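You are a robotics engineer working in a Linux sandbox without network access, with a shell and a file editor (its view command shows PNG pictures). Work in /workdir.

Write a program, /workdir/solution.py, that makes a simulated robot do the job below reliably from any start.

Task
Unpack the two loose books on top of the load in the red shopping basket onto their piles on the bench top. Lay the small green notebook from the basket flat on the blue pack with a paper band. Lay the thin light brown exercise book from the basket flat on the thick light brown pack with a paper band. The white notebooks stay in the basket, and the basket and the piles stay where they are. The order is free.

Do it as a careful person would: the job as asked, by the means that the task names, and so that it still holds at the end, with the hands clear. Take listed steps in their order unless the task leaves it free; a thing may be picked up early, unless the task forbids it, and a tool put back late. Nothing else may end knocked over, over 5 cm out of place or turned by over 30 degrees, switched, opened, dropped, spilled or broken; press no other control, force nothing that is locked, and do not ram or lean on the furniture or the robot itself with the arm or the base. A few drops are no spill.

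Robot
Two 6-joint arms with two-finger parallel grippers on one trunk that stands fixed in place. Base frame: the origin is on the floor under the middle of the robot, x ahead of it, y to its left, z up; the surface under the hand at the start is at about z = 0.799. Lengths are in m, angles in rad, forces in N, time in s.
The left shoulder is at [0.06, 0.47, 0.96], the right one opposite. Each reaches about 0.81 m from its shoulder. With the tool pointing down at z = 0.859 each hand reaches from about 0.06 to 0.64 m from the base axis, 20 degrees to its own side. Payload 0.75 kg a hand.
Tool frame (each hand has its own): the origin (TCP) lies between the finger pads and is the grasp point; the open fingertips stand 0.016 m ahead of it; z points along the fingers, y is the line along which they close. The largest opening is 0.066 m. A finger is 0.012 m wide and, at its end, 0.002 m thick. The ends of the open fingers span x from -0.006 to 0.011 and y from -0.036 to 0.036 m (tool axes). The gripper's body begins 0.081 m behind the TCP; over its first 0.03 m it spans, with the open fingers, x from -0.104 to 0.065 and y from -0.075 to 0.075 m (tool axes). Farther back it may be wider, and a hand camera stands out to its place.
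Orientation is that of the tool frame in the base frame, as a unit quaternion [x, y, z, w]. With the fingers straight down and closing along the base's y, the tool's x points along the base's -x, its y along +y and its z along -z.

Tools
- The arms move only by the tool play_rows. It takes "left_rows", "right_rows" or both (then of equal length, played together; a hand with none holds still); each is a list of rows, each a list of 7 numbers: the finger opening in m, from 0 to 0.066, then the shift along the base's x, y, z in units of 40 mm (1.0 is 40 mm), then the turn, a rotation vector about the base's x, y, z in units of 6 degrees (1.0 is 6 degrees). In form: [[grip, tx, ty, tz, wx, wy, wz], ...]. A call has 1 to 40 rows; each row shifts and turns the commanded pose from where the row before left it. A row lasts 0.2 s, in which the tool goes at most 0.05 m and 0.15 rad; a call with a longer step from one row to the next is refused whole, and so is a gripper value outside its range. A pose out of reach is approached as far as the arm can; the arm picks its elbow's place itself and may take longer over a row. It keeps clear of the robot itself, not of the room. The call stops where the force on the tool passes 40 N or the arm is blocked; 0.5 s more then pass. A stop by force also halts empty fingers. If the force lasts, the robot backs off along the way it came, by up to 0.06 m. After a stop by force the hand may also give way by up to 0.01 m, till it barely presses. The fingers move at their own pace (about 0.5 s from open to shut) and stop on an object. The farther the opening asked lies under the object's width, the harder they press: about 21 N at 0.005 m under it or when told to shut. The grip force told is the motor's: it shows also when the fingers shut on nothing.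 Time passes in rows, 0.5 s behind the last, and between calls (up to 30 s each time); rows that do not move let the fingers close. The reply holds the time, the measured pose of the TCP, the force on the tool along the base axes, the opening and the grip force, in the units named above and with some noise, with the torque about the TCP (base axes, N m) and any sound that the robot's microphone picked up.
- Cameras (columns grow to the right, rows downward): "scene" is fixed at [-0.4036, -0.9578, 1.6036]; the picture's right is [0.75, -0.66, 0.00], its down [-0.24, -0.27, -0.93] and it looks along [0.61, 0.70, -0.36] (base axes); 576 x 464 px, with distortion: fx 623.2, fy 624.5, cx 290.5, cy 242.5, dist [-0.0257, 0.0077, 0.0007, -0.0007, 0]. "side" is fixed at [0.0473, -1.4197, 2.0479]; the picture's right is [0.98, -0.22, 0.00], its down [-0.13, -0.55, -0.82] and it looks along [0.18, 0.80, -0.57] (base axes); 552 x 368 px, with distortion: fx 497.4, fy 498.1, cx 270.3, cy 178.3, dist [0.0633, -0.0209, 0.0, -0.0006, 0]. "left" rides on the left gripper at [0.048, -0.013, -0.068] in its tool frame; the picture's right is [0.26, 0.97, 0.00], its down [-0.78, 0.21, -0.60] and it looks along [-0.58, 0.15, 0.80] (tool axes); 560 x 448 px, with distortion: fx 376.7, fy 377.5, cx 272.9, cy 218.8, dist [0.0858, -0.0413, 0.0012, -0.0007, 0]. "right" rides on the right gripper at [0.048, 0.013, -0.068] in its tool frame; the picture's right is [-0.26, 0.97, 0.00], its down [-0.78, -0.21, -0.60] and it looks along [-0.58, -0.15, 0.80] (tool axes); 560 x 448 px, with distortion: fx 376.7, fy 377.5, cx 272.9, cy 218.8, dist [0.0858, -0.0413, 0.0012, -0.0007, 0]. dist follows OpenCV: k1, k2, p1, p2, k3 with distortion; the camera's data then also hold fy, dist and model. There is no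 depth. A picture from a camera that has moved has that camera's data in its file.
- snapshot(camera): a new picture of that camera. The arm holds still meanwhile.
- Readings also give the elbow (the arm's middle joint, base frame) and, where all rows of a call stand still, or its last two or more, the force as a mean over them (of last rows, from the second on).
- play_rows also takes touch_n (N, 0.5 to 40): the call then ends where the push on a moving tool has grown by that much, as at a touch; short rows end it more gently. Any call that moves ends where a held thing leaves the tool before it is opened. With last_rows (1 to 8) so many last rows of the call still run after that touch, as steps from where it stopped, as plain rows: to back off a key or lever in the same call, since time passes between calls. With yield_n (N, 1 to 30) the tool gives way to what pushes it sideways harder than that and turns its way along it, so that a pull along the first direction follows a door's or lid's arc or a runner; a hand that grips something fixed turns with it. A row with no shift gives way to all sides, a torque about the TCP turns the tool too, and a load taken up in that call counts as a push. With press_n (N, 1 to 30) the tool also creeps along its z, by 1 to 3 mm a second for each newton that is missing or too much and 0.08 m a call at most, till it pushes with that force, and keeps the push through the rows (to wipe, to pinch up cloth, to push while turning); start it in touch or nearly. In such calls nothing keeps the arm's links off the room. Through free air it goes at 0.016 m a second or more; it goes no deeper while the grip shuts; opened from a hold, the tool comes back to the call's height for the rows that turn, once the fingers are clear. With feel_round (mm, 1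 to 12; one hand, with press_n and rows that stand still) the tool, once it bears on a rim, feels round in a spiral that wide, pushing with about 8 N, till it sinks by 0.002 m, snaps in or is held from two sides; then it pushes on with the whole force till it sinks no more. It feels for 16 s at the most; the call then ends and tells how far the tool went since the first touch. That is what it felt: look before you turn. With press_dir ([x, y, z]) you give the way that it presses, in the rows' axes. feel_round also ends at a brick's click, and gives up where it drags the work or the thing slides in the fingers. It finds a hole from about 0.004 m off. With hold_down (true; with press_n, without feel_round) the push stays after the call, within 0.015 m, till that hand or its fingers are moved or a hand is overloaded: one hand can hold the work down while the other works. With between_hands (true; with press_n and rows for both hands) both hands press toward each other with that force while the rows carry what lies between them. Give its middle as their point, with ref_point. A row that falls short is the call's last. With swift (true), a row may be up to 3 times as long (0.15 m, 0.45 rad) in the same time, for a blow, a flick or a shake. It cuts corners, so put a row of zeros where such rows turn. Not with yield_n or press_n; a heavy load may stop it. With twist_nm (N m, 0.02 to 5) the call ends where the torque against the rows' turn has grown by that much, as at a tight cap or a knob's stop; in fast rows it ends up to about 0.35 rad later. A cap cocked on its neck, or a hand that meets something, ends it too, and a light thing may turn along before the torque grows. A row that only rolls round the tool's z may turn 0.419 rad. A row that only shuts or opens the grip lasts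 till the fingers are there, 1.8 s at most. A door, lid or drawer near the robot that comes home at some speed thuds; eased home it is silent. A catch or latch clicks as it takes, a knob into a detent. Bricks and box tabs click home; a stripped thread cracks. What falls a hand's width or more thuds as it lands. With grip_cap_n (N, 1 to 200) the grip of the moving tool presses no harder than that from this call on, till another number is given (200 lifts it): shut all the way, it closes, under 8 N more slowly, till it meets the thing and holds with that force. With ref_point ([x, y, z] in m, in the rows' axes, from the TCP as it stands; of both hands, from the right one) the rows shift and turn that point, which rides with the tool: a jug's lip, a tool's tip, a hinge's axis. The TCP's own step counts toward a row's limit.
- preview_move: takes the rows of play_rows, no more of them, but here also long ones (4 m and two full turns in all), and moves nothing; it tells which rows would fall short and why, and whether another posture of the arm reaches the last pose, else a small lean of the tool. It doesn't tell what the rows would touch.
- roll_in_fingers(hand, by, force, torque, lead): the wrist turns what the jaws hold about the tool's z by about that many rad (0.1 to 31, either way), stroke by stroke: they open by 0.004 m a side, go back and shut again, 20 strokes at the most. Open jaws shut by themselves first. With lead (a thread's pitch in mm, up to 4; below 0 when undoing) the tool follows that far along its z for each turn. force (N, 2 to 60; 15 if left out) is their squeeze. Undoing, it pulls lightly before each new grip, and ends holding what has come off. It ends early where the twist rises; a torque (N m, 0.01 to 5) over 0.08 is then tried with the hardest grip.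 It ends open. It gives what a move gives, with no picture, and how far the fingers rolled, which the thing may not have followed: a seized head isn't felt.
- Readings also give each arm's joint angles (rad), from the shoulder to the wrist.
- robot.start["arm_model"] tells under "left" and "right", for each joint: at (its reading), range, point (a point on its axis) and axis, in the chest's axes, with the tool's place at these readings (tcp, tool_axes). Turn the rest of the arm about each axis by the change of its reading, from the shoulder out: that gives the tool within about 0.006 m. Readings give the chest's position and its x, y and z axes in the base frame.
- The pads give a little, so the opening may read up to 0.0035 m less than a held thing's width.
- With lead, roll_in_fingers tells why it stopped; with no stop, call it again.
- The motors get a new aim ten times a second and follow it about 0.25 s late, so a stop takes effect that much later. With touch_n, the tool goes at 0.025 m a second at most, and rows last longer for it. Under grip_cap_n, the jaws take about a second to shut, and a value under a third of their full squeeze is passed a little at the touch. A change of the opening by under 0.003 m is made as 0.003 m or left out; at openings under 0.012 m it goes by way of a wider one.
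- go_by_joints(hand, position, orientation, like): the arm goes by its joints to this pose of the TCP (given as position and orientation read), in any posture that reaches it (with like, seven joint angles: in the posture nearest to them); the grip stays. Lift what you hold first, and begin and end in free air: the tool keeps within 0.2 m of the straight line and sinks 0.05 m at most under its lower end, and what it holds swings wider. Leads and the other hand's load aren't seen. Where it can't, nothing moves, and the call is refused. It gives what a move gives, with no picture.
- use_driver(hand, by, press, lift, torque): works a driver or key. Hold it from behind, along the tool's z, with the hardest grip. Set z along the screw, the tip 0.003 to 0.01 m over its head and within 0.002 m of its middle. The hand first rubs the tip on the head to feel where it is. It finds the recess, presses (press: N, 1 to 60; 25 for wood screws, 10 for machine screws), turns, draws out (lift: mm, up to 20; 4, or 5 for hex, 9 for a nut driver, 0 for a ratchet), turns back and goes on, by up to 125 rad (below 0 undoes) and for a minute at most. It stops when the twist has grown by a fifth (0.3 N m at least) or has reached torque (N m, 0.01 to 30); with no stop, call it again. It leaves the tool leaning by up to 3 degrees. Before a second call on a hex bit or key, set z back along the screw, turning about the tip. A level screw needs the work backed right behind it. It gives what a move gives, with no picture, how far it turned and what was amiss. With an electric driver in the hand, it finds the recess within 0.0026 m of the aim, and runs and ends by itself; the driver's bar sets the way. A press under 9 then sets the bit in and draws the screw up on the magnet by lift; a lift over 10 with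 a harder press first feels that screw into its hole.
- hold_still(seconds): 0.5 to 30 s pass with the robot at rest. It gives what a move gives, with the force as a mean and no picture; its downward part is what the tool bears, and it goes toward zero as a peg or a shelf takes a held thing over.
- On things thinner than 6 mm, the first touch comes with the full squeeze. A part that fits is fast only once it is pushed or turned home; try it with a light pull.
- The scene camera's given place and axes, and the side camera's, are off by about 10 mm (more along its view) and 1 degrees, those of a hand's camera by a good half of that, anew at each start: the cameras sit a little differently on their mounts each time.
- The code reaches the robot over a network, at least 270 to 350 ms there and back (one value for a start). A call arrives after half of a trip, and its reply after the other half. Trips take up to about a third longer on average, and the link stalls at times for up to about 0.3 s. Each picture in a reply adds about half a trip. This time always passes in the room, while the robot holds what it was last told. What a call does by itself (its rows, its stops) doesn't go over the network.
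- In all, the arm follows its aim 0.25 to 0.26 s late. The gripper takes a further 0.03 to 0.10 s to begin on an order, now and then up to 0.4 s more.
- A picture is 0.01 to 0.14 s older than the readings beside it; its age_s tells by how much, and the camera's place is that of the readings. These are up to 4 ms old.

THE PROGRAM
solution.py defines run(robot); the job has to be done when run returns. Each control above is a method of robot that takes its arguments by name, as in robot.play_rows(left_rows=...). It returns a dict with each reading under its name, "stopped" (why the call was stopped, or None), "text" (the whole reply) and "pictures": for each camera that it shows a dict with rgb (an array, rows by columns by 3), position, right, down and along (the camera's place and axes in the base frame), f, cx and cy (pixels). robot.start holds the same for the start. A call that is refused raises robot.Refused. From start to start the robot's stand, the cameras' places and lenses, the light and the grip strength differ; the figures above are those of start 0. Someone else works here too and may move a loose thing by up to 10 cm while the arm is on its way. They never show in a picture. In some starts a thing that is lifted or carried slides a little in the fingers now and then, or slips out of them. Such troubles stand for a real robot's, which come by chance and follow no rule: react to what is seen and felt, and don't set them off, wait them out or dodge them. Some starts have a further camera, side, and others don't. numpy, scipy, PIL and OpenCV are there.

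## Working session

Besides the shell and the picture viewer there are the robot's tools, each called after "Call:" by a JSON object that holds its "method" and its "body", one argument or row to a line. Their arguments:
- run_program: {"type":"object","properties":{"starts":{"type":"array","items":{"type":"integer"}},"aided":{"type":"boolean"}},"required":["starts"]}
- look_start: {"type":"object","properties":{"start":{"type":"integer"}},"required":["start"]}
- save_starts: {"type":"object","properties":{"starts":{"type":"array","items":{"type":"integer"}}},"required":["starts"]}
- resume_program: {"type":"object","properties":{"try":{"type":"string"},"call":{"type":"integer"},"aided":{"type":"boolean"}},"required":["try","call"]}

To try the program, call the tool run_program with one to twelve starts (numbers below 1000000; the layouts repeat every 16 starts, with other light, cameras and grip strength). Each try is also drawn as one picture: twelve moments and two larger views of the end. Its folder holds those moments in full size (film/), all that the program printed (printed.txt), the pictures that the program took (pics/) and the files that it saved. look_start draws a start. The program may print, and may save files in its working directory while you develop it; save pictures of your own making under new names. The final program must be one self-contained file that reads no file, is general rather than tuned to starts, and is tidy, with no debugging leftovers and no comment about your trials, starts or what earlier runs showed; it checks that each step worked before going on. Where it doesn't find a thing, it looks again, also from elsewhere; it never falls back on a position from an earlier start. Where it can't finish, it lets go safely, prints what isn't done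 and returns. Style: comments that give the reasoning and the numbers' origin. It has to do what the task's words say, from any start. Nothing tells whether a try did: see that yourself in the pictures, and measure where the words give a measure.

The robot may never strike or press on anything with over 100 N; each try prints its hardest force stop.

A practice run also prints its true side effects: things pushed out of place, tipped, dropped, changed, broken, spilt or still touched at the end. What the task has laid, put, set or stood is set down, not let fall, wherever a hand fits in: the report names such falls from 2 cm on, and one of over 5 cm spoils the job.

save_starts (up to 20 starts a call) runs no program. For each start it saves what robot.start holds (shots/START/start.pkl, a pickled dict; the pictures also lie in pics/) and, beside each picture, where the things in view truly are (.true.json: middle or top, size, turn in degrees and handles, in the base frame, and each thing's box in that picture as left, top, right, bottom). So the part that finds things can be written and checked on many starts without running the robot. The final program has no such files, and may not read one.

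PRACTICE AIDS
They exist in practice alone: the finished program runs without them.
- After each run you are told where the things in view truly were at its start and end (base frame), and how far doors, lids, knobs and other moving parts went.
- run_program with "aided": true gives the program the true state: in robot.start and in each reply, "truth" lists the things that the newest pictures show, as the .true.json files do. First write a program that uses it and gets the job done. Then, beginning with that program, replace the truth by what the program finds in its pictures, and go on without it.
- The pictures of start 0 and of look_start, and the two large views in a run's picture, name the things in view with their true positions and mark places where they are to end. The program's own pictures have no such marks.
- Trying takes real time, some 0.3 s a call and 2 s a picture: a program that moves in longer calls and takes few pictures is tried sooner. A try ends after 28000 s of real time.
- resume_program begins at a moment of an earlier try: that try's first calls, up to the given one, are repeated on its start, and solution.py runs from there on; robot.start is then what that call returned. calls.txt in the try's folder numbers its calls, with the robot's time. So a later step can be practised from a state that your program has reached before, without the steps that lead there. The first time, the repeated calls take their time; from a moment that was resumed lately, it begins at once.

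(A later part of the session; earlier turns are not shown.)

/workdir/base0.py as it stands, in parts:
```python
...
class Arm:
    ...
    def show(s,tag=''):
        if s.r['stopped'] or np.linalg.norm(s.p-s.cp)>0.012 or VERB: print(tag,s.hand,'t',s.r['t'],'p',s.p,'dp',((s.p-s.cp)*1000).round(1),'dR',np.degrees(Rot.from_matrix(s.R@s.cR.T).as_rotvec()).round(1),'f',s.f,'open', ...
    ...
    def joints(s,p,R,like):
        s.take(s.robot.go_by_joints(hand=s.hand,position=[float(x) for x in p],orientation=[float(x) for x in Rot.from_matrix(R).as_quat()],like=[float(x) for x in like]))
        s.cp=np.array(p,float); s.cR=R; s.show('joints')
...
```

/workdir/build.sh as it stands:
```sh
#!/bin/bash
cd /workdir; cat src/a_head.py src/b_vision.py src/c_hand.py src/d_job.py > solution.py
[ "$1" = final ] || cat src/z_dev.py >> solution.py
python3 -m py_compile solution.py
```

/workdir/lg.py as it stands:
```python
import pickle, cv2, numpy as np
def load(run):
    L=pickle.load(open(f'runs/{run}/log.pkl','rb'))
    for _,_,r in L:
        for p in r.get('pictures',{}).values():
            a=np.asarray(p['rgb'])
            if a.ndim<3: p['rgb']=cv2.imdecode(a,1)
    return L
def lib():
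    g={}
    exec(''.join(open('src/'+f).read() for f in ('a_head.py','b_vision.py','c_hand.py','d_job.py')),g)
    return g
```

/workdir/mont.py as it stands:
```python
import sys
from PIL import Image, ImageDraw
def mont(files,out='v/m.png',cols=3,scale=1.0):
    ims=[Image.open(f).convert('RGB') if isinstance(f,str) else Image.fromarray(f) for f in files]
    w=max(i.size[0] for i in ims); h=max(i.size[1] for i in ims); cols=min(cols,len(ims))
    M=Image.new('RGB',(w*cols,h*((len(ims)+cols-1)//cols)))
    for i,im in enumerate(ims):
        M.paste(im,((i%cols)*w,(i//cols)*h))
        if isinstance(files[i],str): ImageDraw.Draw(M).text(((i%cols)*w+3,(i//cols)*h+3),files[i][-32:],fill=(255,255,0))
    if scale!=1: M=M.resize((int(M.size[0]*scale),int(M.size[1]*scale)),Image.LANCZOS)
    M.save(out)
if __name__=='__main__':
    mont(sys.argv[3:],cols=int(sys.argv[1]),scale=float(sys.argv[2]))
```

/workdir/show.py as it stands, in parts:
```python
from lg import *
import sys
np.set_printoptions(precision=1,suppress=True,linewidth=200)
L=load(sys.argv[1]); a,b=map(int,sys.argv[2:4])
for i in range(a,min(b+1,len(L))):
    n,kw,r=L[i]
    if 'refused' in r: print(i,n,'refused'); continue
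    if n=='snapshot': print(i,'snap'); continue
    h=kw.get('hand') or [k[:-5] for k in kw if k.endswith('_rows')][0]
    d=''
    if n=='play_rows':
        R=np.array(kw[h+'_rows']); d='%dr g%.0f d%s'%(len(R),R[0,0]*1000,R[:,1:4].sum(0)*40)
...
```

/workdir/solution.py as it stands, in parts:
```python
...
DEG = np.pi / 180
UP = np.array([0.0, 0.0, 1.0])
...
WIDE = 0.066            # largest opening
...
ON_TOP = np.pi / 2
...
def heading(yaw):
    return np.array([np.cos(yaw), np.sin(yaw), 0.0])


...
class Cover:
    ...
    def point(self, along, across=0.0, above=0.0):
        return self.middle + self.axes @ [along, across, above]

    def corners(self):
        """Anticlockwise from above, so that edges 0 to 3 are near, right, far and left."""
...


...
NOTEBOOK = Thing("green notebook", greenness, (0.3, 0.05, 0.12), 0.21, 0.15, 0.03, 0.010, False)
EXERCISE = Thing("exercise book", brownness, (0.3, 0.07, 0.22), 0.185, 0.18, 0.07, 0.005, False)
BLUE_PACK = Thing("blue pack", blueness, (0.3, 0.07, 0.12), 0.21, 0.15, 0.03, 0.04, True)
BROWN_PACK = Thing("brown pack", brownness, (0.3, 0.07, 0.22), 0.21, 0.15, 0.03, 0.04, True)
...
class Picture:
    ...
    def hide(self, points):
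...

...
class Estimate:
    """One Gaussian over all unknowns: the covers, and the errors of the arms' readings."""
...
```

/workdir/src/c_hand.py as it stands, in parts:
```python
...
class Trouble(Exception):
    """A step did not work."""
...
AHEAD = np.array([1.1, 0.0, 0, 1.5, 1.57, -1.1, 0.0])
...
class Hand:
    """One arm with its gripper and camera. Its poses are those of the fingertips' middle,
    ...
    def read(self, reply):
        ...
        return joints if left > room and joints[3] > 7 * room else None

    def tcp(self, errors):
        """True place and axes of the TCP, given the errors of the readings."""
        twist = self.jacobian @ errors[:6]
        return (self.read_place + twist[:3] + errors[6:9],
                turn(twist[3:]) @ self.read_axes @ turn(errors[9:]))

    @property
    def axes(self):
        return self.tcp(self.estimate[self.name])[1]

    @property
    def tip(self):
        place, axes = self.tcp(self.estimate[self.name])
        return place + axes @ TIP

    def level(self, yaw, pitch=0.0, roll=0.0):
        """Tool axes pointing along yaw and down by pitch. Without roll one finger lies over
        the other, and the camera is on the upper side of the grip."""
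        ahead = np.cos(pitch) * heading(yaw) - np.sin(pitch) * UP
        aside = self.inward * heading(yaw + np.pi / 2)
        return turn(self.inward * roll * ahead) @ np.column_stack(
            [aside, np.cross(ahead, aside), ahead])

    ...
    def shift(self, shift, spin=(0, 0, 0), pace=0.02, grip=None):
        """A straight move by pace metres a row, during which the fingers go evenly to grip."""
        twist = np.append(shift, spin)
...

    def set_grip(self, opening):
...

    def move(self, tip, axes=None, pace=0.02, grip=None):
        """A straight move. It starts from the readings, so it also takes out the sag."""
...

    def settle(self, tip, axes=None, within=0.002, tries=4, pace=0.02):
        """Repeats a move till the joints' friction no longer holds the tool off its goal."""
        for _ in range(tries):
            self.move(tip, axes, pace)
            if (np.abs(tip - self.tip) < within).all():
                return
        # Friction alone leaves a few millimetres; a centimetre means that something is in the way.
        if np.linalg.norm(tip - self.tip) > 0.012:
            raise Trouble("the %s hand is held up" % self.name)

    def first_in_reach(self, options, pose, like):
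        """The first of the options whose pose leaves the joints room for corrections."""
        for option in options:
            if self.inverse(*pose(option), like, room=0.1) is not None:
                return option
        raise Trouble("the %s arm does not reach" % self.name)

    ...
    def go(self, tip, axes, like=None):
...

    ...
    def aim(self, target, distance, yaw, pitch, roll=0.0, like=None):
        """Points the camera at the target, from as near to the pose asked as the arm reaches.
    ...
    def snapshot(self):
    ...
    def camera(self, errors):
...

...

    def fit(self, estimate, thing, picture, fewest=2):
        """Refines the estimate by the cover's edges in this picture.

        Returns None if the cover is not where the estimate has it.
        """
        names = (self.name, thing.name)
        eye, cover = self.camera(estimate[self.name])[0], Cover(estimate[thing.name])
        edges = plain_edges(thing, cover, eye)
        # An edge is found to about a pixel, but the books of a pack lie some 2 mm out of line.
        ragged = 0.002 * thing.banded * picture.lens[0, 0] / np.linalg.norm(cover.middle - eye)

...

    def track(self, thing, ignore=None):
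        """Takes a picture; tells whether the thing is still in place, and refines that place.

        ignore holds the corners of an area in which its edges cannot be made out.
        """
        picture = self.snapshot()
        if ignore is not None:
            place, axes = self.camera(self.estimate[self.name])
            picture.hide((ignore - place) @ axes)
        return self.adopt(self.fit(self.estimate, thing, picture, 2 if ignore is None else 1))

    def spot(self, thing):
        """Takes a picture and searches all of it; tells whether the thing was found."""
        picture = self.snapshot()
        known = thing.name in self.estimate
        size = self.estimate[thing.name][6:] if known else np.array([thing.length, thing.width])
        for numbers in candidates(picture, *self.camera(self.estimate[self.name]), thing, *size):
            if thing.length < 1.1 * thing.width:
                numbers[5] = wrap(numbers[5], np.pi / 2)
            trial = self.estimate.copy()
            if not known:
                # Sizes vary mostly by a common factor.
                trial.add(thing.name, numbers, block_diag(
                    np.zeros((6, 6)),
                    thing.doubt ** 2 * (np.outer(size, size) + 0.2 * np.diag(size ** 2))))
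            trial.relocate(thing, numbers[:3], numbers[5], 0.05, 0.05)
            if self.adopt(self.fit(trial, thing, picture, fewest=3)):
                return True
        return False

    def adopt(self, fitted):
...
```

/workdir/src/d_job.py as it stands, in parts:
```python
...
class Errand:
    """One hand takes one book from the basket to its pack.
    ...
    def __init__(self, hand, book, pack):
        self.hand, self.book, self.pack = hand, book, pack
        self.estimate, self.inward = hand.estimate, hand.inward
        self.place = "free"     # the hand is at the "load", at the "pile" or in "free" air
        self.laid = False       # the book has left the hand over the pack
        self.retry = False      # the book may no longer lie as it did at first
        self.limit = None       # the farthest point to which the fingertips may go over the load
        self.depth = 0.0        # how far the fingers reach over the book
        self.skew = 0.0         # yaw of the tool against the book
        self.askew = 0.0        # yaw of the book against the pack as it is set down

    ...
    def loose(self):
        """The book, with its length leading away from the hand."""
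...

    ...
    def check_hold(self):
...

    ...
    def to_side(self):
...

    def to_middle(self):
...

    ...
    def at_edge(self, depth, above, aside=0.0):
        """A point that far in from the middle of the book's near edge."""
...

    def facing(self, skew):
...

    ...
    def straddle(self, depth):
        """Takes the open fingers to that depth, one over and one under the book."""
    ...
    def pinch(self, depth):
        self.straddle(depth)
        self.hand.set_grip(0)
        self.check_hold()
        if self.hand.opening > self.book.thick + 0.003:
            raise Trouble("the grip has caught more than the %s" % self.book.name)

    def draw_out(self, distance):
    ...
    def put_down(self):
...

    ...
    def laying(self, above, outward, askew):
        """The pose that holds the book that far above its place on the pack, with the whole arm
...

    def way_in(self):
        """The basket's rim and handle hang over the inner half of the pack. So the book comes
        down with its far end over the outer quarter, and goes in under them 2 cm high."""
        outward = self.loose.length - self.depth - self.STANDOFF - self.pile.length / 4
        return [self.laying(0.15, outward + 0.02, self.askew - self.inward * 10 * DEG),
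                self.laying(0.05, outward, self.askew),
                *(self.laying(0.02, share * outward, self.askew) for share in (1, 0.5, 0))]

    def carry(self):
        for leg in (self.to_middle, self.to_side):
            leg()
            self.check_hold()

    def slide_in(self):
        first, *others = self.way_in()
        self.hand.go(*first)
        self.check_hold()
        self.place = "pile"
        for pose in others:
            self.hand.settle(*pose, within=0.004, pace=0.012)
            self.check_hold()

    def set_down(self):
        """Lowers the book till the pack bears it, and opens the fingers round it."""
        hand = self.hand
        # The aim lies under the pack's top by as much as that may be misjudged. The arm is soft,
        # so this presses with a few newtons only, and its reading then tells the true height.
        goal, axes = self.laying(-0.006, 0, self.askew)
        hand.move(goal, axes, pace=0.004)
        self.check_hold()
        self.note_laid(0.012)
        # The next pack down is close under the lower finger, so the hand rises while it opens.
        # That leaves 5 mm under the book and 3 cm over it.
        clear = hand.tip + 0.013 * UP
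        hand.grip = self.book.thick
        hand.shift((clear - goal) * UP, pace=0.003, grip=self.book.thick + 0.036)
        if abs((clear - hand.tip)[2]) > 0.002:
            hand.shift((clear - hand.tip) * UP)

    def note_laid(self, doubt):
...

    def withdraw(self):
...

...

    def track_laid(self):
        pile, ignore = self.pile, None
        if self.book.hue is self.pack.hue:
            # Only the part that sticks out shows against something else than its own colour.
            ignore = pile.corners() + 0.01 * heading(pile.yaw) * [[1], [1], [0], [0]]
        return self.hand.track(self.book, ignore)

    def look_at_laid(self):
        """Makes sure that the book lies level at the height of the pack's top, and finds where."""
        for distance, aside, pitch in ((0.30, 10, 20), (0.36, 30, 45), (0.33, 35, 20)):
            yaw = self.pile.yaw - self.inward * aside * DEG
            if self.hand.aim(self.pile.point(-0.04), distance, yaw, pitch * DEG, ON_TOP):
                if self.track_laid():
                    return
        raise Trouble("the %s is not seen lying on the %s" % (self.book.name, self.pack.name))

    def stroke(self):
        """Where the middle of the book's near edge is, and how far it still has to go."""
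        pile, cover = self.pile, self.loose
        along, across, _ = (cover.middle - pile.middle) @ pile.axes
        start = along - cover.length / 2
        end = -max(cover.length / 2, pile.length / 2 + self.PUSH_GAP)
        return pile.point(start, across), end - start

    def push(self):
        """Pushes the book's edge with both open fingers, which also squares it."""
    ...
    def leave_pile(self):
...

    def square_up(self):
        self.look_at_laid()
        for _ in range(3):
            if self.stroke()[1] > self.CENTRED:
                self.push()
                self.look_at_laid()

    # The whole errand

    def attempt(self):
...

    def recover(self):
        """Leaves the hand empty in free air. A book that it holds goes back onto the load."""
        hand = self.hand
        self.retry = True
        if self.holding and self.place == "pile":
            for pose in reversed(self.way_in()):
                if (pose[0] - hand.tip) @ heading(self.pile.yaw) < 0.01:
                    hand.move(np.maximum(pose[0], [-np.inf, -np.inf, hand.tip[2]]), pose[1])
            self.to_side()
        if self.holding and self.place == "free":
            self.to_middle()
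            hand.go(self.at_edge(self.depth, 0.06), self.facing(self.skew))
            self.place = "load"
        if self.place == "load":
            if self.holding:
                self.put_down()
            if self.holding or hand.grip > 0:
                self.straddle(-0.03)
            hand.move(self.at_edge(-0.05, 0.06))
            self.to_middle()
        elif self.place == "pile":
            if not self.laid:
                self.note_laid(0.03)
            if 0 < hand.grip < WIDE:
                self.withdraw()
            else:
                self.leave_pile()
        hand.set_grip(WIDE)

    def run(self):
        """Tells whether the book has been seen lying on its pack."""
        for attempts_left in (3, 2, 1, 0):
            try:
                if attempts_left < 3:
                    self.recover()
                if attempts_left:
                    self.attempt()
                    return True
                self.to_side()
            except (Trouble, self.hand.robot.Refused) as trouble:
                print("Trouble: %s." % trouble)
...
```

Call:
{"method": "run_program", "body": {
  "starts": [15,13,2,8],
  "aided": true
}}

```text
start 15: the program ran to its end; ended at 209 s after 137 calls; force stops 0; side effects: none; picture: runs/013_start15/film.png
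truly, at the start (base frame, m): small plain notebook middle [0.494, 0.003, 1.182], turned -92.0 degrees; small notebook pack of six middle [0.449, -0.306, 0.917], turned -2.0 degrees; exercise book middle [0.514, 0.002, 1.175], turned -92.0 degrees; exercise book pack of six middle [0.476, 0.324, 0.892], turned -92.0 degrees; notebook pack of five middle [0.469, -0.307, 0.879], turned -92.0 degrees; bench basket pull handle middle [0.594, 0.286, 1.017], turned to -0.0 degrees (shut 0.0, open 140.0); notebook pack of four middle [0.497, 0.343, 0.852], turned -2.0 degrees; notebook pack of five middle [0.469, -0.307, 0.844], turned -92.0 degrees; bench basket rear handle middle [0.574, -0.177, 1.154], turned to -0.0 degrees (shut 0.0, open 92.0); notebook pack of four middle [0.499, 0.393, 0.812], turned -2.0 degrees; bench basket front handle middle [0.59, 0.185, 1.154], turned to -0.0 degrees (shut 0.0, open 92.0); notebook pack of five middle [0.469, -0.307, 0.809], turned -92.0 degrees
truly, at the end (base frame, m): small plain notebook middle [0.449, -0.313, 0.942], turned -3.0 degrees; small notebook pack of six middle [0.449, -0.305, 0.917], turned -2.0 degrees; exercise book middle [0.487, 0.324, 0.914], turned 179.0 degrees; exercise book pack of six middle [0.476, 0.324, 0.892], turned -92.0 degrees; bench basket rear handle middle [0.574, -0.177, 1.154], turned to -0.0 degrees (shut 0.0, open 92.0); bench basket pull handle middle [0.594, 0.286, 1.017], turned to -0.0 degrees (shut 0.0, open 140.0); bench basket front handle middle [0.59, 0.185, 1.154], turned to -0.0 degrees (shut 0.0, open 92.0); notebook pack of five middle [0.469, -0.306, 0.879], turned -92.0 degrees
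truly, parts that move: bench basket pull handle turns from 0 (shut) to 140 (open) degrees: -0 at the start, -0 to -0 on the way, -0 at the end; bench basket rear handle turns from 0 (shut) to 92 (open) degrees: -0 at the start, -0 to -0 on the way, -0 at the end; bench basket front handle turns from 0 (shut) to 92 (open) degrees: -0 at the start, -0 to -0 on the way, -0 at the end; bench basket rear left wheel turns from 0 (shut) to 360 (open) degrees: -0 at the start, -0 to -0 on the way, -0 at the end; white grid notebook cover turns from 0 (shut) to 180 (open) degrees: -0 at the start, -0 to -0 on the way, -0 at the end; bench basket rear right wheel turns from 0 (shut) to 360 (open) degrees: -0 at the start, -0 to -0 on the way, -0 at the end; bench basket front left wheel turns from 0 (shut) to 360 (open) degrees: -0 at the start, -0.1 to -0 on the way, -0.1 at the end; bench basket front right wheel turns from 0 (shut) to 360 (open) degrees: -0 at the start, -0.1 to -0 on the way, -0.1 at the end

start 13: the program ran to its end; ended at 207 s after 139 calls; force stops 0; side effects: none; picture: runs/013_start13/film.png
truly, at the start (base frame, m): small plain notebook middle [0.532, 0.014, 1.188], turned -95.0 degrees; small notebook pack of six middle [0.47, -0.292, 0.922], turned -5.0 degrees; exercise book middle [0.552, 0.012, 1.18], turned -95.0 degrees; exercise book pack of six middle [0.531, 0.335, 0.897], turned -95.0 degrees; notebook pack of five middle [0.49, -0.294, 0.885], turned -95.0 degrees; notebook pack of five middle [0.49, -0.294, 0.85], turned -95.0 degrees; notebook pack of four middle [0.552, 0.353, 0.857], turned -5.0 degrees; bench basket pull handle middle [0.647, 0.291, 1.023], turned to -0.0 degrees (shut 0.0, open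 140.0); bench basket rear handle middle [0.603, -0.17, 1.159], turned to -0.0 degrees (shut 0.0, open 92.0); notebook pack of five middle [0.49, -0.294, 0.815], turned -95.0 degrees; notebook pack of four middle [0.557, 0.403, 0.817], turned -5.0 degrees; bench basket front handle middle [0.637, 0.191, 1.159], turned to -0.0 degrees (shut 0.0, open 92.0)
truly, at the end (base frame, m): small plain notebook middle [0.469, -0.301, 0.947], turned -5.0 degrees; small notebook pack of six middle [0.47, -0.292, 0.922], turned -5.0 degrees; exercise book middle [0.532, 0.334, 0.92], turned 176.0 degrees; exercise book pack of six middle [0.531, 0.335, 0.897], turned -95.0 degrees; bench basket front handle middle [0.637, 0.191, 1.159], turned to -0.0 degrees (shut 0.0, open 92.0); bench basket pull handle middle [0.647, 0.291, 1.023], turned to -0.0 degrees (shut 0.0, open 140.0); bench basket rear handle middle [0.603, -0.17, 1.159], turned to -0.0 degrees (shut 0.0, open 92.0); notebook pack of five middle [0.49, -0.294, 0.885], turned -95.0 degrees
truly, parts that move: bench basket pull handle turns from 0 (shut) to 140 (open) degrees: -0 at the start, -0 to -0 on the way, -0 at the end; bench basket rear handle turns from 0 (shut) to 92 (open) degrees: -0 at the start, -0 to -0 on the way, -0 at the end; bench basket front handle turns from 0 (shut) to 92 (open) degrees: -0 at the start, -0 to -0 on the way, -0 at the end; bench basket rear left wheel turns from 0 (shut) to 360 (open) degrees: -0 at the start, -0 to -0 on the way, -0 at the end; white grid notebook cover turns from 0 (shut) to 180 (open) degrees: -0 at the start, -0 to -0 on the way, -0 at the end; white ruled notebook cover turns from 0 (shut) to 180 (open) degrees: -0 at the start, -0 to -0 on the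 way, -0 at the end; bench basket rear right wheel turns from 0 (shut) to 360 (open) degrees: -0 at the start, -0 to -0 on the way, -0 at the end; bench basket front left wheel turns from 0 (shut) to 360 (open) degrees: -0 at the start, -0 to -0 on the way, -0 at the end

start 2: the program ran to its end; ended at 225 s after 140 calls; force stops 0; side effects: none; picture: runs/013_start2/film.png
truly, at the start (base frame, m): small plain notebook middle [0.533, 0.015, 1.185], turned -97.0 degrees; small notebook pack of six middle [0.465, -0.289, 0.92], turned -7.0 degrees; exercise book middle [0.553, 0.012, 1.178], turned -97.0 degrees; exercise book pack of six middle [0.538, 0.336, 0.895], turned -97.0 degrees; notebook pack of five middle [0.485, -0.292, 0.883], turned -97.0 degrees; notebook pack of five middle [0.485, -0.292, 0.848], turned -97.0 degrees; notebook pack of four middle [0.561, 0.354, 0.855], turned -7.0 degrees; bench basket pull handle middle [0.654, 0.29, 1.021], turned to -0.0 degrees (shut 0.0, open 140.0); bench basket rear handle middle [0.6, -0.17, 1.157], turned to -0.0 degrees (shut 0.0, open 92.0); notebook pack of five middle [0.485, -0.292, 0.813], turned -97.0 degrees; notebook pack of four middle [0.567, 0.403, 0.815], turned -7.0 degrees; bench basket front handle middle [0.642, 0.189, 1.157], turned to -0.0 degrees (shut 0.0, open 92.0)
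truly, at the end (base frame, m): small plain notebook middle [0.468, -0.295, 0.945], turned -7.0 degrees; small notebook pack of six middle [0.465, -0.289, 0.92], turned -7.0 degrees; exercise book middle [0.538, 0.339, 0.918], turned 173.0 degrees; exercise book pack of six middle [0.539, 0.336, 0.895], turned -97.0 degrees; bench basket rear handle middle [0.6, -0.17, 1.157], turned to -0.0 degrees (shut 0.0, open 92.0); bench basket pull handle middle [0.654, 0.29, 1.021], turned to -0.0 degrees (shut 0.0, open 140.0); bench basket front handle middle [0.642, 0.189, 1.157], turned to -0.0 degrees (shut 0.0, open 92.0); notebook pack of five middle [0.485, -0.292, 0.883], turned -97.0 degrees
truly, parts that move: bench basket pull handle turns from 0 (shut) to 140 (open) degrees: -0 at the start, -0 to -0 on the way, -0 at the end; bench basket rear handle turns from 0 (shut) to 92 (open) degrees: -0 at the start, -0 to -0 on the way, -0 at the end; bench basket front handle turns from 0 (shut) to 92 (open) degrees: -0 at the start, -0 to -0 on the way, -0 at the end; bench basket rear left wheel turns from 0 (shut) to 360 (open) degrees: -0 at the start, -0 to -0 on the way, -0 at the end; white grid notebook cover turns from 0 (shut) to 180 (open) degrees: -0 at the start, -0 to -0 on the way, -0 at the end; white ruled notebook cover turns from 0 (shut) to 180 (open) degrees: -0 at the start, -0 to -0 on the way, -0 at the end; bench basket rear right wheel turns from 0 (shut) to 360 (open) degrees: -0 at the start, -0 to -0 on the way, -0 at the end; bench basket front left wheel turns from 0 (shut) to 360 (open) degrees: -0 at the start, -0 to -0 on the way, 0 at the end

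start 8: the program ran to its end; ended at 218 s after 138 calls; force stops 0; side effects: none; picture: runs/013_start8/film.png
truly, at the start (base frame, m): small plain notebook middle [0.543, 0.012, 1.181], turned -86.0 degrees; small notebook pack of six middle [0.543, -0.304, 0.916], turned 4.0 degrees; exercise book middle [0.572, 0.009, 1.174], turned -86.0 degrees; exercise book pack of six middle [0.496, 0.324, 0.891], turned -86.0 degrees; bench basket pull handle middle [0.618, 0.3, 1.016], turned to -0.0 degrees (shut 0.0, open 140.0); notebook pack of four middle [0.515, 0.345, 0.851], turned 4.0 degrees; notebook pack of four middle [0.511, 0.395, 0.811], turned 4.0 degrees; notebook pack of five middle [0.562, -0.303, 0.878], turned -86.0 degrees; bench basket front handle middle [0.626, 0.199, 1.153], turned to -0.0 degrees (shut 0.0, open 92.0); notebook pack of five middle [0.562, -0.303, 0.843], turned -86.0 degrees
truly, at the end (base frame, m): small plain notebook middle [0.544, -0.313, 0.941], turned 4.0 degrees; small notebook pack of six middle [0.543, -0.304, 0.916], turned 4.0 degrees; exercise book middle [0.504, 0.324, 0.914], turned -176.0 degrees; exercise book pack of six middle [0.496, 0.324, 0.891], turned -86.0 degrees; bench basket pull handle middle [0.618, 0.3, 1.016], turned to -0.0 degrees (shut 0.0, open 140.0); bench basket front handle middle [0.626, 0.199, 1.153], turned to -0.0 degrees (shut 0.0, open 92.0)
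truly, parts that move: bench basket pull handle turns from 0 (shut) to 140 (open) degrees: -0 at the start, -0 to -0 on the way, -0 at the end; bench basket front handle turns from 0 (shut) to 92 (open) degrees: -0 at the start, -0 to -0 on the way, -0 at the end; bench basket rear handle turns from 0 (shut) to 92 (open) degrees: -0 at the start, -0 to -0 on the way, -0 at the end; bench basket rear left wheel turns from 0 (shut) to 360 (open) degrees: -0 at the start, -0.1 to -0 on the way, -0.1 at the end; white grid notebook cover turns from 0 (shut) to 180 (open) degrees: -0 at the start, -0 to -0 on the way, -0 at the end; white ruled notebook cover turns from 0 (shut) to 180 (open) degrees: -0 at the start, -0 to -0 on the way, -0 at the end; bench basket rear right wheel turns from 0 (shut) to 360 (open) degrees: -0.1 at the start, -0.1 to -0.1 on the way, -0.1 at the end; bench basket front left wheel turns from 0 (shut) to 360 (open) degrees: -0.1 at the start, -0.1 to -0 on the way, -0 at the end
```

```bash
cd /workdir && cut -c1-125 runs/013_start15/out.txt | tail -n +8; for s in 13 2 8; do echo == $s; grep -E "FAIL|DIP|TROUBLE|STOP|lies|Not|heard|^(pinch|draw_out|set_down|withdraw).* l " runs/013_start$s/out.txt | cut -c1-125; done; python3 show.py 013_start15 92 137 | grep -v snap
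```

```text
   #19 fit r green ok e012 chi 0 504 -14 1188 yaw -3.9 210x150 T 494 3 top 1187 yaw -2 tilt 0 L210
pinch #26 t37 r [ 427.   -8. 1188.] open 0.0094 T 494 3 top 1192 yaw -2 tilt 1 L210 rel [16. -3. 66.] 2
   #27 DIP right 0.0129 0.7
draw_out #32 t46 r [ 390.   -7. 1184.] open 0.0094 T 457 3 top 1188 yaw -2 tilt 0 L210 rel [14. -2. 67.] 2
pinch #37 t52 r [ 427.   -8. 1186.] open 0.0094 T 457 3 top 1190 yaw -2 tilt 1 L210 rel [13. -1. 30.] 2
lift #40 t57 r [ 428.   -7. 1240.] open 0.0094 T 458 4 top 1244 yaw -3 tilt 1 L210 rel [14. -2. 29.] 2
carry #43 t64 r [ 341. -469. 1244.] open 0.0094 T 363 -419 top 1251 yaw 58 tilt 2 L210 rel [11. -2. 54.] 3
slide_in #49 t74 r [ 443. -438.  958.] open 0.0094 T 442 -381 top 965 yaw 89 tilt 1 L210 rel [ 5. -0. 56.] 3
set_down #52 t80 r [ 446. -437.  956.] open 0.0458 T 443 -379 top 947 yaw 89 tilt 0 L210 
withdraw #55 t85 r [ 446. -542. 1004.] open 0.0658 T 443 -379 top 947 yaw 89 tilt 0 L210 
   #57 fit r green ok e0123 chi 1 445 -394 947 yaw 87.7 210x150 T 443 -379 top 947 yaw 89 tilt 0 L210
   #59 fit r green FAIL e chi -1 445 -394 947 yaw 87.7 210x150 T 443 -379 top 947 yaw 89 tilt 0 L210
push #65 t100 r [ 449. -459.  990.] open 0.0658 T 449 -313 top 947 yaw 87 tilt 0 L210 
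   #67 fit r green ok e0123 chi 0 453 -328 947 yaw 85.3 210x150 T 449 -313 top 947 yaw 87 tilt 0 L210
The green notebook lies on the blue pack, 8 mm off its middle.
   #71 fit l brown ok e012 chi 0 468 317 904 yaw -1.4 210x150 T 476 324 top 912 yaw -2 tilt 0 L210
   #73 fit l brown ok e012 chi 2 479 317 908 yaw -1.3 209x149 T 476 324 top 912 yaw -2 tilt 0 L210
   #75 fit l brown ok e012 chi 0 478 317 910 yaw -1.7 209x149 T 476 324 top 912 yaw -2 tilt 0 L210
   #77 fit l brown ok e012 chi 0 477 318 911 yaw -2.0 208x149 T 476 324 top 912 yaw -2 tilt 0 L210
   #81 fit l exerc ok e0123 chi 2 534 -1 1164 yaw -2.6 183x179 T 514 2 top 1177 yaw -2 tilt 0 L172
   #83 fit l exerc ok e0123 chi 1 517 2 1178 yaw -2.9 172x168 T 514 2 top 1177 yaw -2 tilt 0 L172
   #85 fit l exerc ok e023 chi 0 516 2 1179 yaw -2.8 172x168 T 514 2 top 1177 yaw -2 tilt 0 L172
   #87 fit l exerc ok e023 chi 0 516 2 1178 yaw -2.8 172x168 T 514 2 top 1177 yaw -2 tilt 0 L172
pinch #94 t143 l [ 452.    3. 1182.] open 0.0044 T 514 2 top 1186 yaw -2 tilt 2 L172 rel [-2.  2. 62.] 1
draw_out #99 t149 l [ 427.    7. 1177.] open 0.0044 T 489 6 top 1180 yaw -3 tilt 1 L172 rel [-2.  1. 62.] 0
pinch #104 t155 l [ 451.    4. 1181.] open 0.0044 T 489 6 top 1185 yaw -3 tilt 1 L172 rel [-4.  2. 37.] -0
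lift #107 t160 l [ 454.    0. 1246.] open 0.0044 T 492 1 top 1252 yaw -3 tilt 2 L172 rel [-3.  0. 38.] 0
   #109 refused it found no way there; nothing moved
carry #112 t168 l [ 341.  469. 1246.] open 0.0044 T 365 444 top 1254 yaw -52 tilt 2 L172 rel [-6. -1. 34.] 3
slide_in #118 t179 l [483. 409. 930.] open 0.0044 T 492 370 top 937 yaw -86 tilt 1 L172 rel [-11.  -1.  39.] 7
set_down #121 t184 l [484. 409. 927.] open 0.0407 T 492 369 top 917 yaw -86 tilt 0 L172 
withdraw #124 t189 l [489. 496. 979.] open 0.0655 T 492 369 top 917 yaw -86 tilt 0 L172 
   #126 fit l exerc ok e0 chi 5 481 366 914 yaw -86.6 172x168 T 492 369 top 917 yaw -86 tilt 0 L172
   #128 fit l exerc ok e01 chi 1 491 367 915 yaw -86.7 173x168 T 492 369 top 917 yaw -86 tilt 0 L172
push #134 t204 l [499. 433. 960.] open 0.0655 T 487 324 top 917 yaw 269 tilt 0 L172 
   #136 fit l exerc ok e02 chi 0 488 322 914 yaw -92.7 172x168 T 487 324 top 917 yaw 269 tilt 0 L172
The exercise book lies on the brown pack, 11 mm off its middle.
== 13
   #61 fit r green FAIL e chi -1 468 -362 951 yaw 84.7 210x150 T 464 -365 top 952 yaw 84 tilt 0 L210
The green notebook lies on the blue pack, 8 mm off its middle.
pinch #95 t141 l [ 478.   27. 1186.] open 0.0047 T 552 11 top 1188 yaw -5 tilt 1 L180 rel [10.  3. 75.] -0
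draw_out #99 t146 l [ 449.   31. 1184.] open 0.0047 T 524 15 top 1185 yaw -6 tilt 1 L180 rel [10.  2. 76.] -1
pinch #105 t154 l [ 477.   27. 1186.] open 0.0047 T 525 15 top 1188 yaw -6 tilt 1 L180 rel [ 9.  3. 49.] -1
set_down #123 t183 l [530. 431. 929.] open 0.0407 T 531 376 top 923 yaw 261 tilt 0 L180 
withdraw #126 t188 l [534. 520. 979.] open 0.0659 T 531 376 top 923 yaw 261 tilt 0 L180 
The exercise book lies on the brown pack, 4 mm off its middle.
== 2
   #63 fit r green FAIL e chi -1 466 -359 947 yaw 82.7 208x150 T 460 -349 top 950 yaw 83 tilt 0 L210
The green notebook lies on the blue pack, 10 mm off its middle.
pinch #97 t154 l [ 492.   22. 1182.] open 0.0043 T 554 12 top 1185 yaw -7 tilt 1 L172 rel [ 3.  2. 63.] -0
draw_out #102 t161 l [ 465.   27. 1179.] open 0.0043 T 528 16 top 1181 yaw -7 tilt 0 L172 rel [ 3.  1. 63.] -0
pinch #107 t168 l [ 492.   24. 1181.] open 0.0043 T 528 16 top 1185 yaw -7 tilt 1 L172 rel [ 4.  1. 36.] -1
set_down #124 t198 l [549. 426. 931.] open 0.0413 T 543 384 top 920 yaw 262 tilt 0 L172 
withdraw #127 t204 l [552. 513. 983.] open 0.0659 T 543 384 top 920 yaw 262 tilt 0 L172 
The exercise book lies on the brown pack, 1 mm off its middle.
== 8
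   #60 fit r green FAIL e chi -1 559 -380 947 yaw 94.4 207x149 T 548 -377 top 946 yaw 94 tilt 0 L210
The green notebook lies on the blue pack, 10 mm off its middle.
pinch #95 t148 l [ 499.    2. 1180.] open 0.005 T 573 8 top 1182 yaw 4 tilt 1 L188 rel [-9.  2. 73.] 6
draw_out #100 t155 l [ 466.    2. 1176.] open 0.0047 T 540 8 top 1178 yaw 4 tilt 0 L188 rel [-8.  1. 73.] 6
pinch #105 t162 l [ 500.    2. 1178.] open 0.005 T 540 7 top 1181 yaw 4 tilt 1 L188 rel [-6.  1. 40.] 5
set_down #122 t192 l [497. 409. 928.] open 0.0412 T 500 369 top 916 yaw -87 tilt 0 L188 
withdraw #125 t197 l [497. 503. 980.] open 0.066 T 500 369 top 916 yaw -87 tilt 0 L188 
The exercise book lies on the brown pack, 5 mm off its middle.
92 t141.2 l play 4r g23 d[17.1 -1.1  0.8] p [ 435.     5.9 1185.3] F [-8.1 18.9 -6.5] o23.5 f0 
93 t142.6 l play 2r g0 d[0. 0. 0.] p [ 435.7    6.2 1184.7] F [-6.  10.7 -0.4] o4.4 f29 
95 t144.5 l play 3r g0 d[-3.8  9.5 29.6] p [ 436.4    6.3 1189.3] F [ -0.7   0.9 -10.1] o4.4 f29 
96 t146.3 l play 5r g0 d[-24.6   2.8  -1.4] p [ 414.1    8.8 1193.7] F [  9.4 -22.9   3.1] o4.4 f29 
97 t148.1 l play 5r g0 d[ -2.2   0.2 -15. ] p [ 411.1   10.  1180.7] F [  9.2 -21.4   2.2] o4.4 f29 
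98 t149.3 l play 2r g0 d[  3.5  -9.2 -23.4] p [ 410.7    9.8 1179.3] F [ 2.  -3.1  4.6] o4.4 f29 
100 t151.2 l play 3r g0 d[ 1.5 -2.   9. ] p [ 411.1    8.5 1184.2] F [-7.4 19.3 -5.6] o23.0 f0 
101 t152.6 l play 3r g23 d[12.3 -0.2 -0.1] p [ 421.7    7.9 1184.7] F [-9.4 19.6 -5.2] o23.0 f0 
102 t154.0 l play 3r g23 d[13.3 -0.2 -0.1] p [ 435.2    6.8 1184.2] F [-8.9 18.4 -5.9] o23.0 f0 
103 t155.4 l play 2r g0 d[0. 0. 0.] p [ 435.3    6.7 1183.9] F [-5.9 11.2  0. ] o4.4 f28 
105 t157.7 l play 5r g0 d[-2.7  6.8 44.1] p [ 436.3    6.  1209.6] F [-3.9  5.  -8.6] o4.4 f29 
106 t159.7 l play 6r g0 d[ 3.3 -8.4 23.3] p [ 437.4    3.6 1249.2] F [ -8.5  23.3 -10.7] o4.4 f30 
108 t162.5 l go_b  p [ 275.2  248.1 1265.6] F [  5.1 -11.5   6.5] o4.4 f29 
109 go_by_joints refused
110 t165.6 l go_b  p [ 429.1  292.9 1257.5] F [-10.9   1.2  -8.2] o4.4 f29 
111 t168.3 l go_b  p [ 332.6  483.  1244.8] F [-4.2 -8.7 -6.8] o4.4 f29 
113 t170.6 l go_b  p [ 477.3  522.7 1056.8] F [-13.8  -8.    0.5] o4.4 f29 
114 t173.4 l play 10r g0 d[  7.8 -19.6 -95.3] p [486.  503.3 961.5] F [-14.5  -8.    2.2] o4.4 f29 
115 t175.1 l play 4r g0 d[ -0.9   0.5 -29.4] p [483.9 502.7 932.5] F [-13.4  -6.8   5.7] o4.4 f29 
116 t176.9 l play 5r g0 d[  2.3 -38.7  -0.4] p [486.9 464.9 929.5] F [-10.   -2.9   2.3] o4.4 f29 
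117 t178.7 l play 5r g0 d[ -2.2 -39.9  15.6] p [484.6 425.3 931.1] F [  3.1   1.4 -10.1] o4.4 f29 
119 t181.6 l play 8r g0 d[ -0.4  -0.4 -38.8] p [484.6 424.3 913.2] F [-16.4  -4.1  10.4] o4.4 f29 
120 t184.0 l play 8r g5 d[-0.9 -0.3 33.2] p [485.6 424.6 927.6] F [16.1  6.  -9.5] o40.7 f0 
122 t186.9 l play 8r g41 d[ -1.2  69.2 -20.7] p [483.1 489.8 921.3] F [-11.5  -8.2   5.9] o40.7 f0 
123 t188.7 l play 5r g41 d[ 3.9 20.4 75.6] p [487.8 512.5 979.5] F [-1.1 -1.7 -7.9] o65.5 f0 
125 t191.5 l go_b  p [ 489.5  523.4 1020.5] F [ 1.2  3.1 -7. ] o65.5 f0 
127 t193.8 l go_b  p [483.8 489.7 944.7] F [19.8  5.7  0.4] o65.5 f0 
129 t195.8 l play 3r g66 d[ 10.9  -1.9 -45.4] p [494.  489.  915.7] F [3.6 0.9 6.8] o65.5 f0 
130 t198.6 l play 10r g66 d[  1.  -47.8  14.5] p [493.8 442.2 912.7] F [19.1  3.8 -1.8] o65.5 f0 
131 t200.4 l play 5r g66 d[ -1.2 -19.1   1.5] p [493.3 422.5 914.2] F [18.4  3.2 -2.3] o65.5 f0 
132 t202.1 l play 4r g66 d[  4.1  25.2 -11.5] p [495.6 443.3 914.8] F [-15.1  -3.5  -1.1] o65.5 f0 
133 t203.9 l play 5r g66 d[ 1.6  0.2 75.5] p [498.6 444.4 973. ] F [-0.9  0.2 -9.2] o65.5 f0 
135 t206.1 l go_b  p [ 488.9  520.6 1034.3] F [-15.6 -10.4  -1.5] o65.5 f0 
137 t208.6 l go_b  p [ 338.5  488.3 1243. ] F [9.1 8.5 5.2] o65.5 f0 
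```

```bash
cd /workdir && python3 mont.py 3 0.7 runs/013_start15/fit_059.png runs/013_start2/fit_063.png runs/013_start8/fit_060.png runs/013_start15/fit_128.png runs/013_start15/fit_136.png runs/013_start15/fit_067.png
```

```text
(no output)
```

View /workdir/v/m.png

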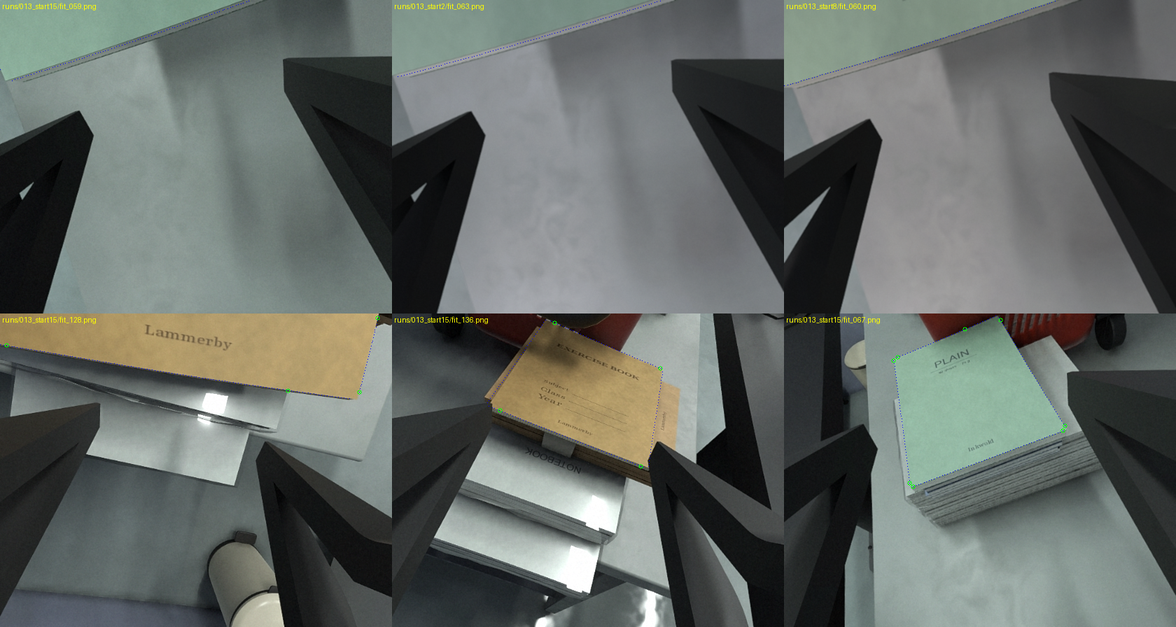

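```bash
cd /workdir && python3 - <<'E'
s=open('src/c_hand.py').read()
a=s.index('    def settle('); b=s.index('    def first_in_reach(')
s=s[:a]+'''    def settle(self, tip, axes=None, within=0.002, tries=4, pace=0.02):
        """Repeats a move till the joints' friction no longer holds the tool off its goal."""
        for repeat in range(tries):
            self.move(tip, axes, pace)
            miss = tip - self.tip
            if (np.abs(miss) < within).all():
                return
            # Friction alone leaves a few millimetres; more means that something is in the way.
            if repeat and np.linalg.norm(miss) > 0.012:
                self.shift(self.read_place - self.told_place)
                raise Trouble("the %s hand is held up" % self.name)

'''+s[b:]
a=s.index('    def track('); b=s.index('    def spot(')
s=s[:a]+'''    def track(self, thing, fewest=2, ignore=None):
        """Takes a picture; tells whether the thing is still in place, and refines that place.

        ignore holds the corners of an area in which its edges cannot be made out.
        """
        picture = self.snapshot()
        if ignore is not None:
            place, axes = self.camera(self.estimate[self.name])
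            picture.hide((ignore - place) @ axes)
        return self.adopt(self.fit(self.estimate, thing, picture, fewest))

'''+s[b:]
s=s.replace('''    def fit(self, estimate, thing, picture, fewest=2):
        """Refines the estimate by the cover's edges in this picture.
''','''    def fit(self, estimate, thing, picture, fewest):
        """Refines the estimate by the cover's edges in this picture; fewest of them must show.
''')
open('src/c_hand.py','w').write(s)

s=open('src/d_job.py').read()
s=s.replace('''        self.laid = False       # the book has''','''        self.trail = []         # the poses through which the book has gone in to the pack
        self.laid = False       # the book has''')
s=s.replace('''        if self.hand.opening > self.book.thick + 0.003:
''','''        if self.hand.opening > self.book.thick + 0.003:
            self.limit = self.at_edge(depth - 0.007, 0)
''')
s=s.replace('''        self.place = "pile"
        for pose in others:
            self.hand.settle(*pose, within=0.004, pace=0.012)
''','''        self.place, self.trail = "pile", [first]
        for pose in others:
            self.hand.settle(*pose, within=0.004, pace=0.012)
            self.trail.append(pose)
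''')
a=s.index('    def way_in('); b=s.index('    def set_down(')
s=s[:a]+'''    def carry(self):
        for leg in (self.to_middle, self.to_side):
            leg()
            self.check_hold()

    def slide_in(self):
        """The basket's rim and handle hang over the inner half of the pack. So the book comes
        down with its far end over the outer quarter, and goes in under them 2 cm high."""
        outward = self.loose.length - self.depth - self.STANDOFF - self.pile.length / 4
        self.trail = [self.laying(0.15, outward + 0.02, self.askew - self.inward * 10 * DEG)]
        self.hand.go(*self.trail[0])
        self.check_hold()
        self.place = "pile"
        for above, share in ((0.05, 1), (0.02, 1), (0.02, 0.5), (0.02, 0)):
            pose = self.laying(above, share * outward, self.askew)
            self.hand.settle(*pose, within=0.004, pace=0.012)
            self.trail.append(pose)
            self.check_hold()

'''+s[b:]
a=s.index('    def track_laid('); b=s.index('    def stroke(')
s=s[:a]+'''    def track_laid(self, fewest):
        if self.book.hue is not self.pack.hue:
            return self.hand.track(self.book, fewest)
        # Only the edge that sticks out is sure to show against another colour.
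        pile = self.pile
        ignore = pile.corners() + 0.01 * heading(pile.yaw) * [[1], [1], [0], [0]]
        return self.hand.track(self.book, 1, ignore)

    def look_at_laid(self):
        """Makes sure that the book lies level at the height of the pack's top, and finds where."""
        for distance, aside, pitch in ((0.30, 10, 20), (0.36, 30, 45), (0.33, 35, 20)):
            yaw = self.pile.yaw - self.inward * aside * DEG
            if self.hand.aim(self.pile.point(-0.04), distance, yaw, pitch * DEG, ON_TOP):
                if self.track_laid(fewest=2):
                    return
        raise Trouble("the %s is not seen lying on the %s" % (self.book.name, self.pack.name))

'''+s[b:]
s=s.replace('''        self.track_laid()
        edge, distance''','''        if not self.track_laid(fewest=1):
            raise Trouble("the %s's edge is not before the fingers" % self.book.name)
        edge, distance''')
s=s.replace('''                self.push()
                self.look_at_laid()
''','''                self.push()
                self.look_at_laid()
        if self.offset > self.SUPPORT:
            raise Trouble("the %s lies too far off the pack's middle" % self.book.name)
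''')
s=s.replace('''    @property
    def holding(self):''','''    @property
    def offset(self):
        return np.linalg.norm((self.loose.middle - self.pile.middle)[:2])

    @property
    def holding(self):''')
s=s[:s.index('    def recover(')]+'''    def recover(self):
        """Leaves the hand empty at a waypoint. A book that it holds goes back onto the load."""
        hand = self.hand
        self.retry = True
        if self.holding:
            self.put_back()
        if self.place == "load":
            self.leave_load()
        elif self.place == "pile":
            if not self.laid:
                self.note_laid(0.03)
            if 0 < hand.grip < WIDE:
                self.withdraw()
            else:
                self.leave_pile()
        hand.set_grip(WIDE)
        if hand.reaches_ahead:
            self.to_middle()
        self.to_side()

    def put_back(self):
        hand = self.hand
        if self.place == "pile":
            while self.trail:
                hand.move(*self.trail.pop(), pace=0.012)
        if not hand.reaches_ahead:
            self.to_side()
        if self.place != "load":
            self.to_middle()
            hand.go(self.at_edge(self.depth, 0.06), self.facing(self.skew))
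            self.place = "load"
            hand.settle(self.at_edge(self.depth, 0.015), self.facing(self.skew), within=0.003)
        self.put_down()
        self.straddle(self.depth)

    def leave_load(self):
        hand, ahead = self.hand, heading(self.loose.yaw)
        self.depth = (hand.tip - self.at_edge(0, 0)) @ ahead
        if hand.grip > 0 and self.depth > 0:
            self.straddle(-0.01)
        hand.shift(-max(self.depth + 0.04, 0.01) * ahead, pace=0.01)
        hand.shift(0.05 * UP)
        self.place = "free"

    def works(self, step):
        try:
            return step() is not False
        except (Trouble, self.hand.robot.Refused) as trouble:
            print("Trouble: %s." % trouble)
            return False

    def run(self):
        """Tells whether the book has been seen lying on its pack."""
        for _ in range(3):
            if self.works(self.attempt):
                return True
            if not any(self.works(self.recover) for _ in range(3)):
                break
        return False


def run(robot):
    estimate = Estimate()
    hands = [Hand(robot, name, estimate) for name in ("right", "left")]
    # The notebook lies on the exercise book, so it goes first.
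    for book, pack in ((NOTEBOOK, BLUE_PACK), (EXERCISE, BROWN_PACK)):
        # Each arm reaches only the pile on its own side of the basket.
        errands = (Errand(hand, book, pack) for hand in hands)
        errand = next((each for each in errands if each.works(each.find_pack)), None)
        if errand is None:
            print("Not done: the %s stays where it is; no %s was found." % (book.name, pack.name))
        elif errand.run():
            print("The %s lies on the %s, %.0f mm off its middle."
                  % (book.name, pack.name, 1000 * errand.offset))
        else:
            print("Not done: the %s does not lie squarely on the %s." % (book.name, pack.name))
        hands.reverse()
'''
open('src/d_job.py','w').write(s)
E
cat > src/z_fault.py <<'E'

# ---- forced faults
_n = {}
def _count(k): _n[k] = _n.get(k, 0) + 1; return _n[k]
_confirm = Errand.confirm
def _c(s):
    if s.book is NOTEBOOK and _count('c') == 3: raise Trouble('FORCED confirm')
    return _confirm(s)
Errand.confirm = _c
_ch = Errand.check_hold
def _h(s):
    if s.book is NOTEBOOK and s.place == 'pile' and _count('h') == 4: raise Trouble('FORCED at pile')
    return _ch(s)
Errand.check_hold = _h
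_li = Errand.lift
def _l(s):
    _li(s)
    if s.book is EXERCISE and _count('l') == 1:
        print('FORCED drop'); s.hand.set_grip(WIDE); s.hand.set_grip(WIDE); s.hand.set_grip(0); s.check_hold()
Errand.lift = _l
_lp = Errand.leave_pile
def _p(s):
    if s.book is EXERCISE and _count('p') == 1: raise Trouble('FORCED push')
    return _lp(s)
Errand.leave_pile = _p
E
python3 - <<'E'
s=open('/workdir/src/c_hand.py').read()
s=s.replace('''    def level(self, yaw''','''    @property
    def reaches_ahead(self):
        """Whether the arm is in the posture AHEAD, as the sign of the wrist's bend tells."""
        return self.joints[5] < 0

    def level(self, yaw''')
open('/workdir/src/c_hand.py','w').write(s)
E
bash build.sh && cat src/z_fault.py >> solution.py
```

```text
(no output)
```

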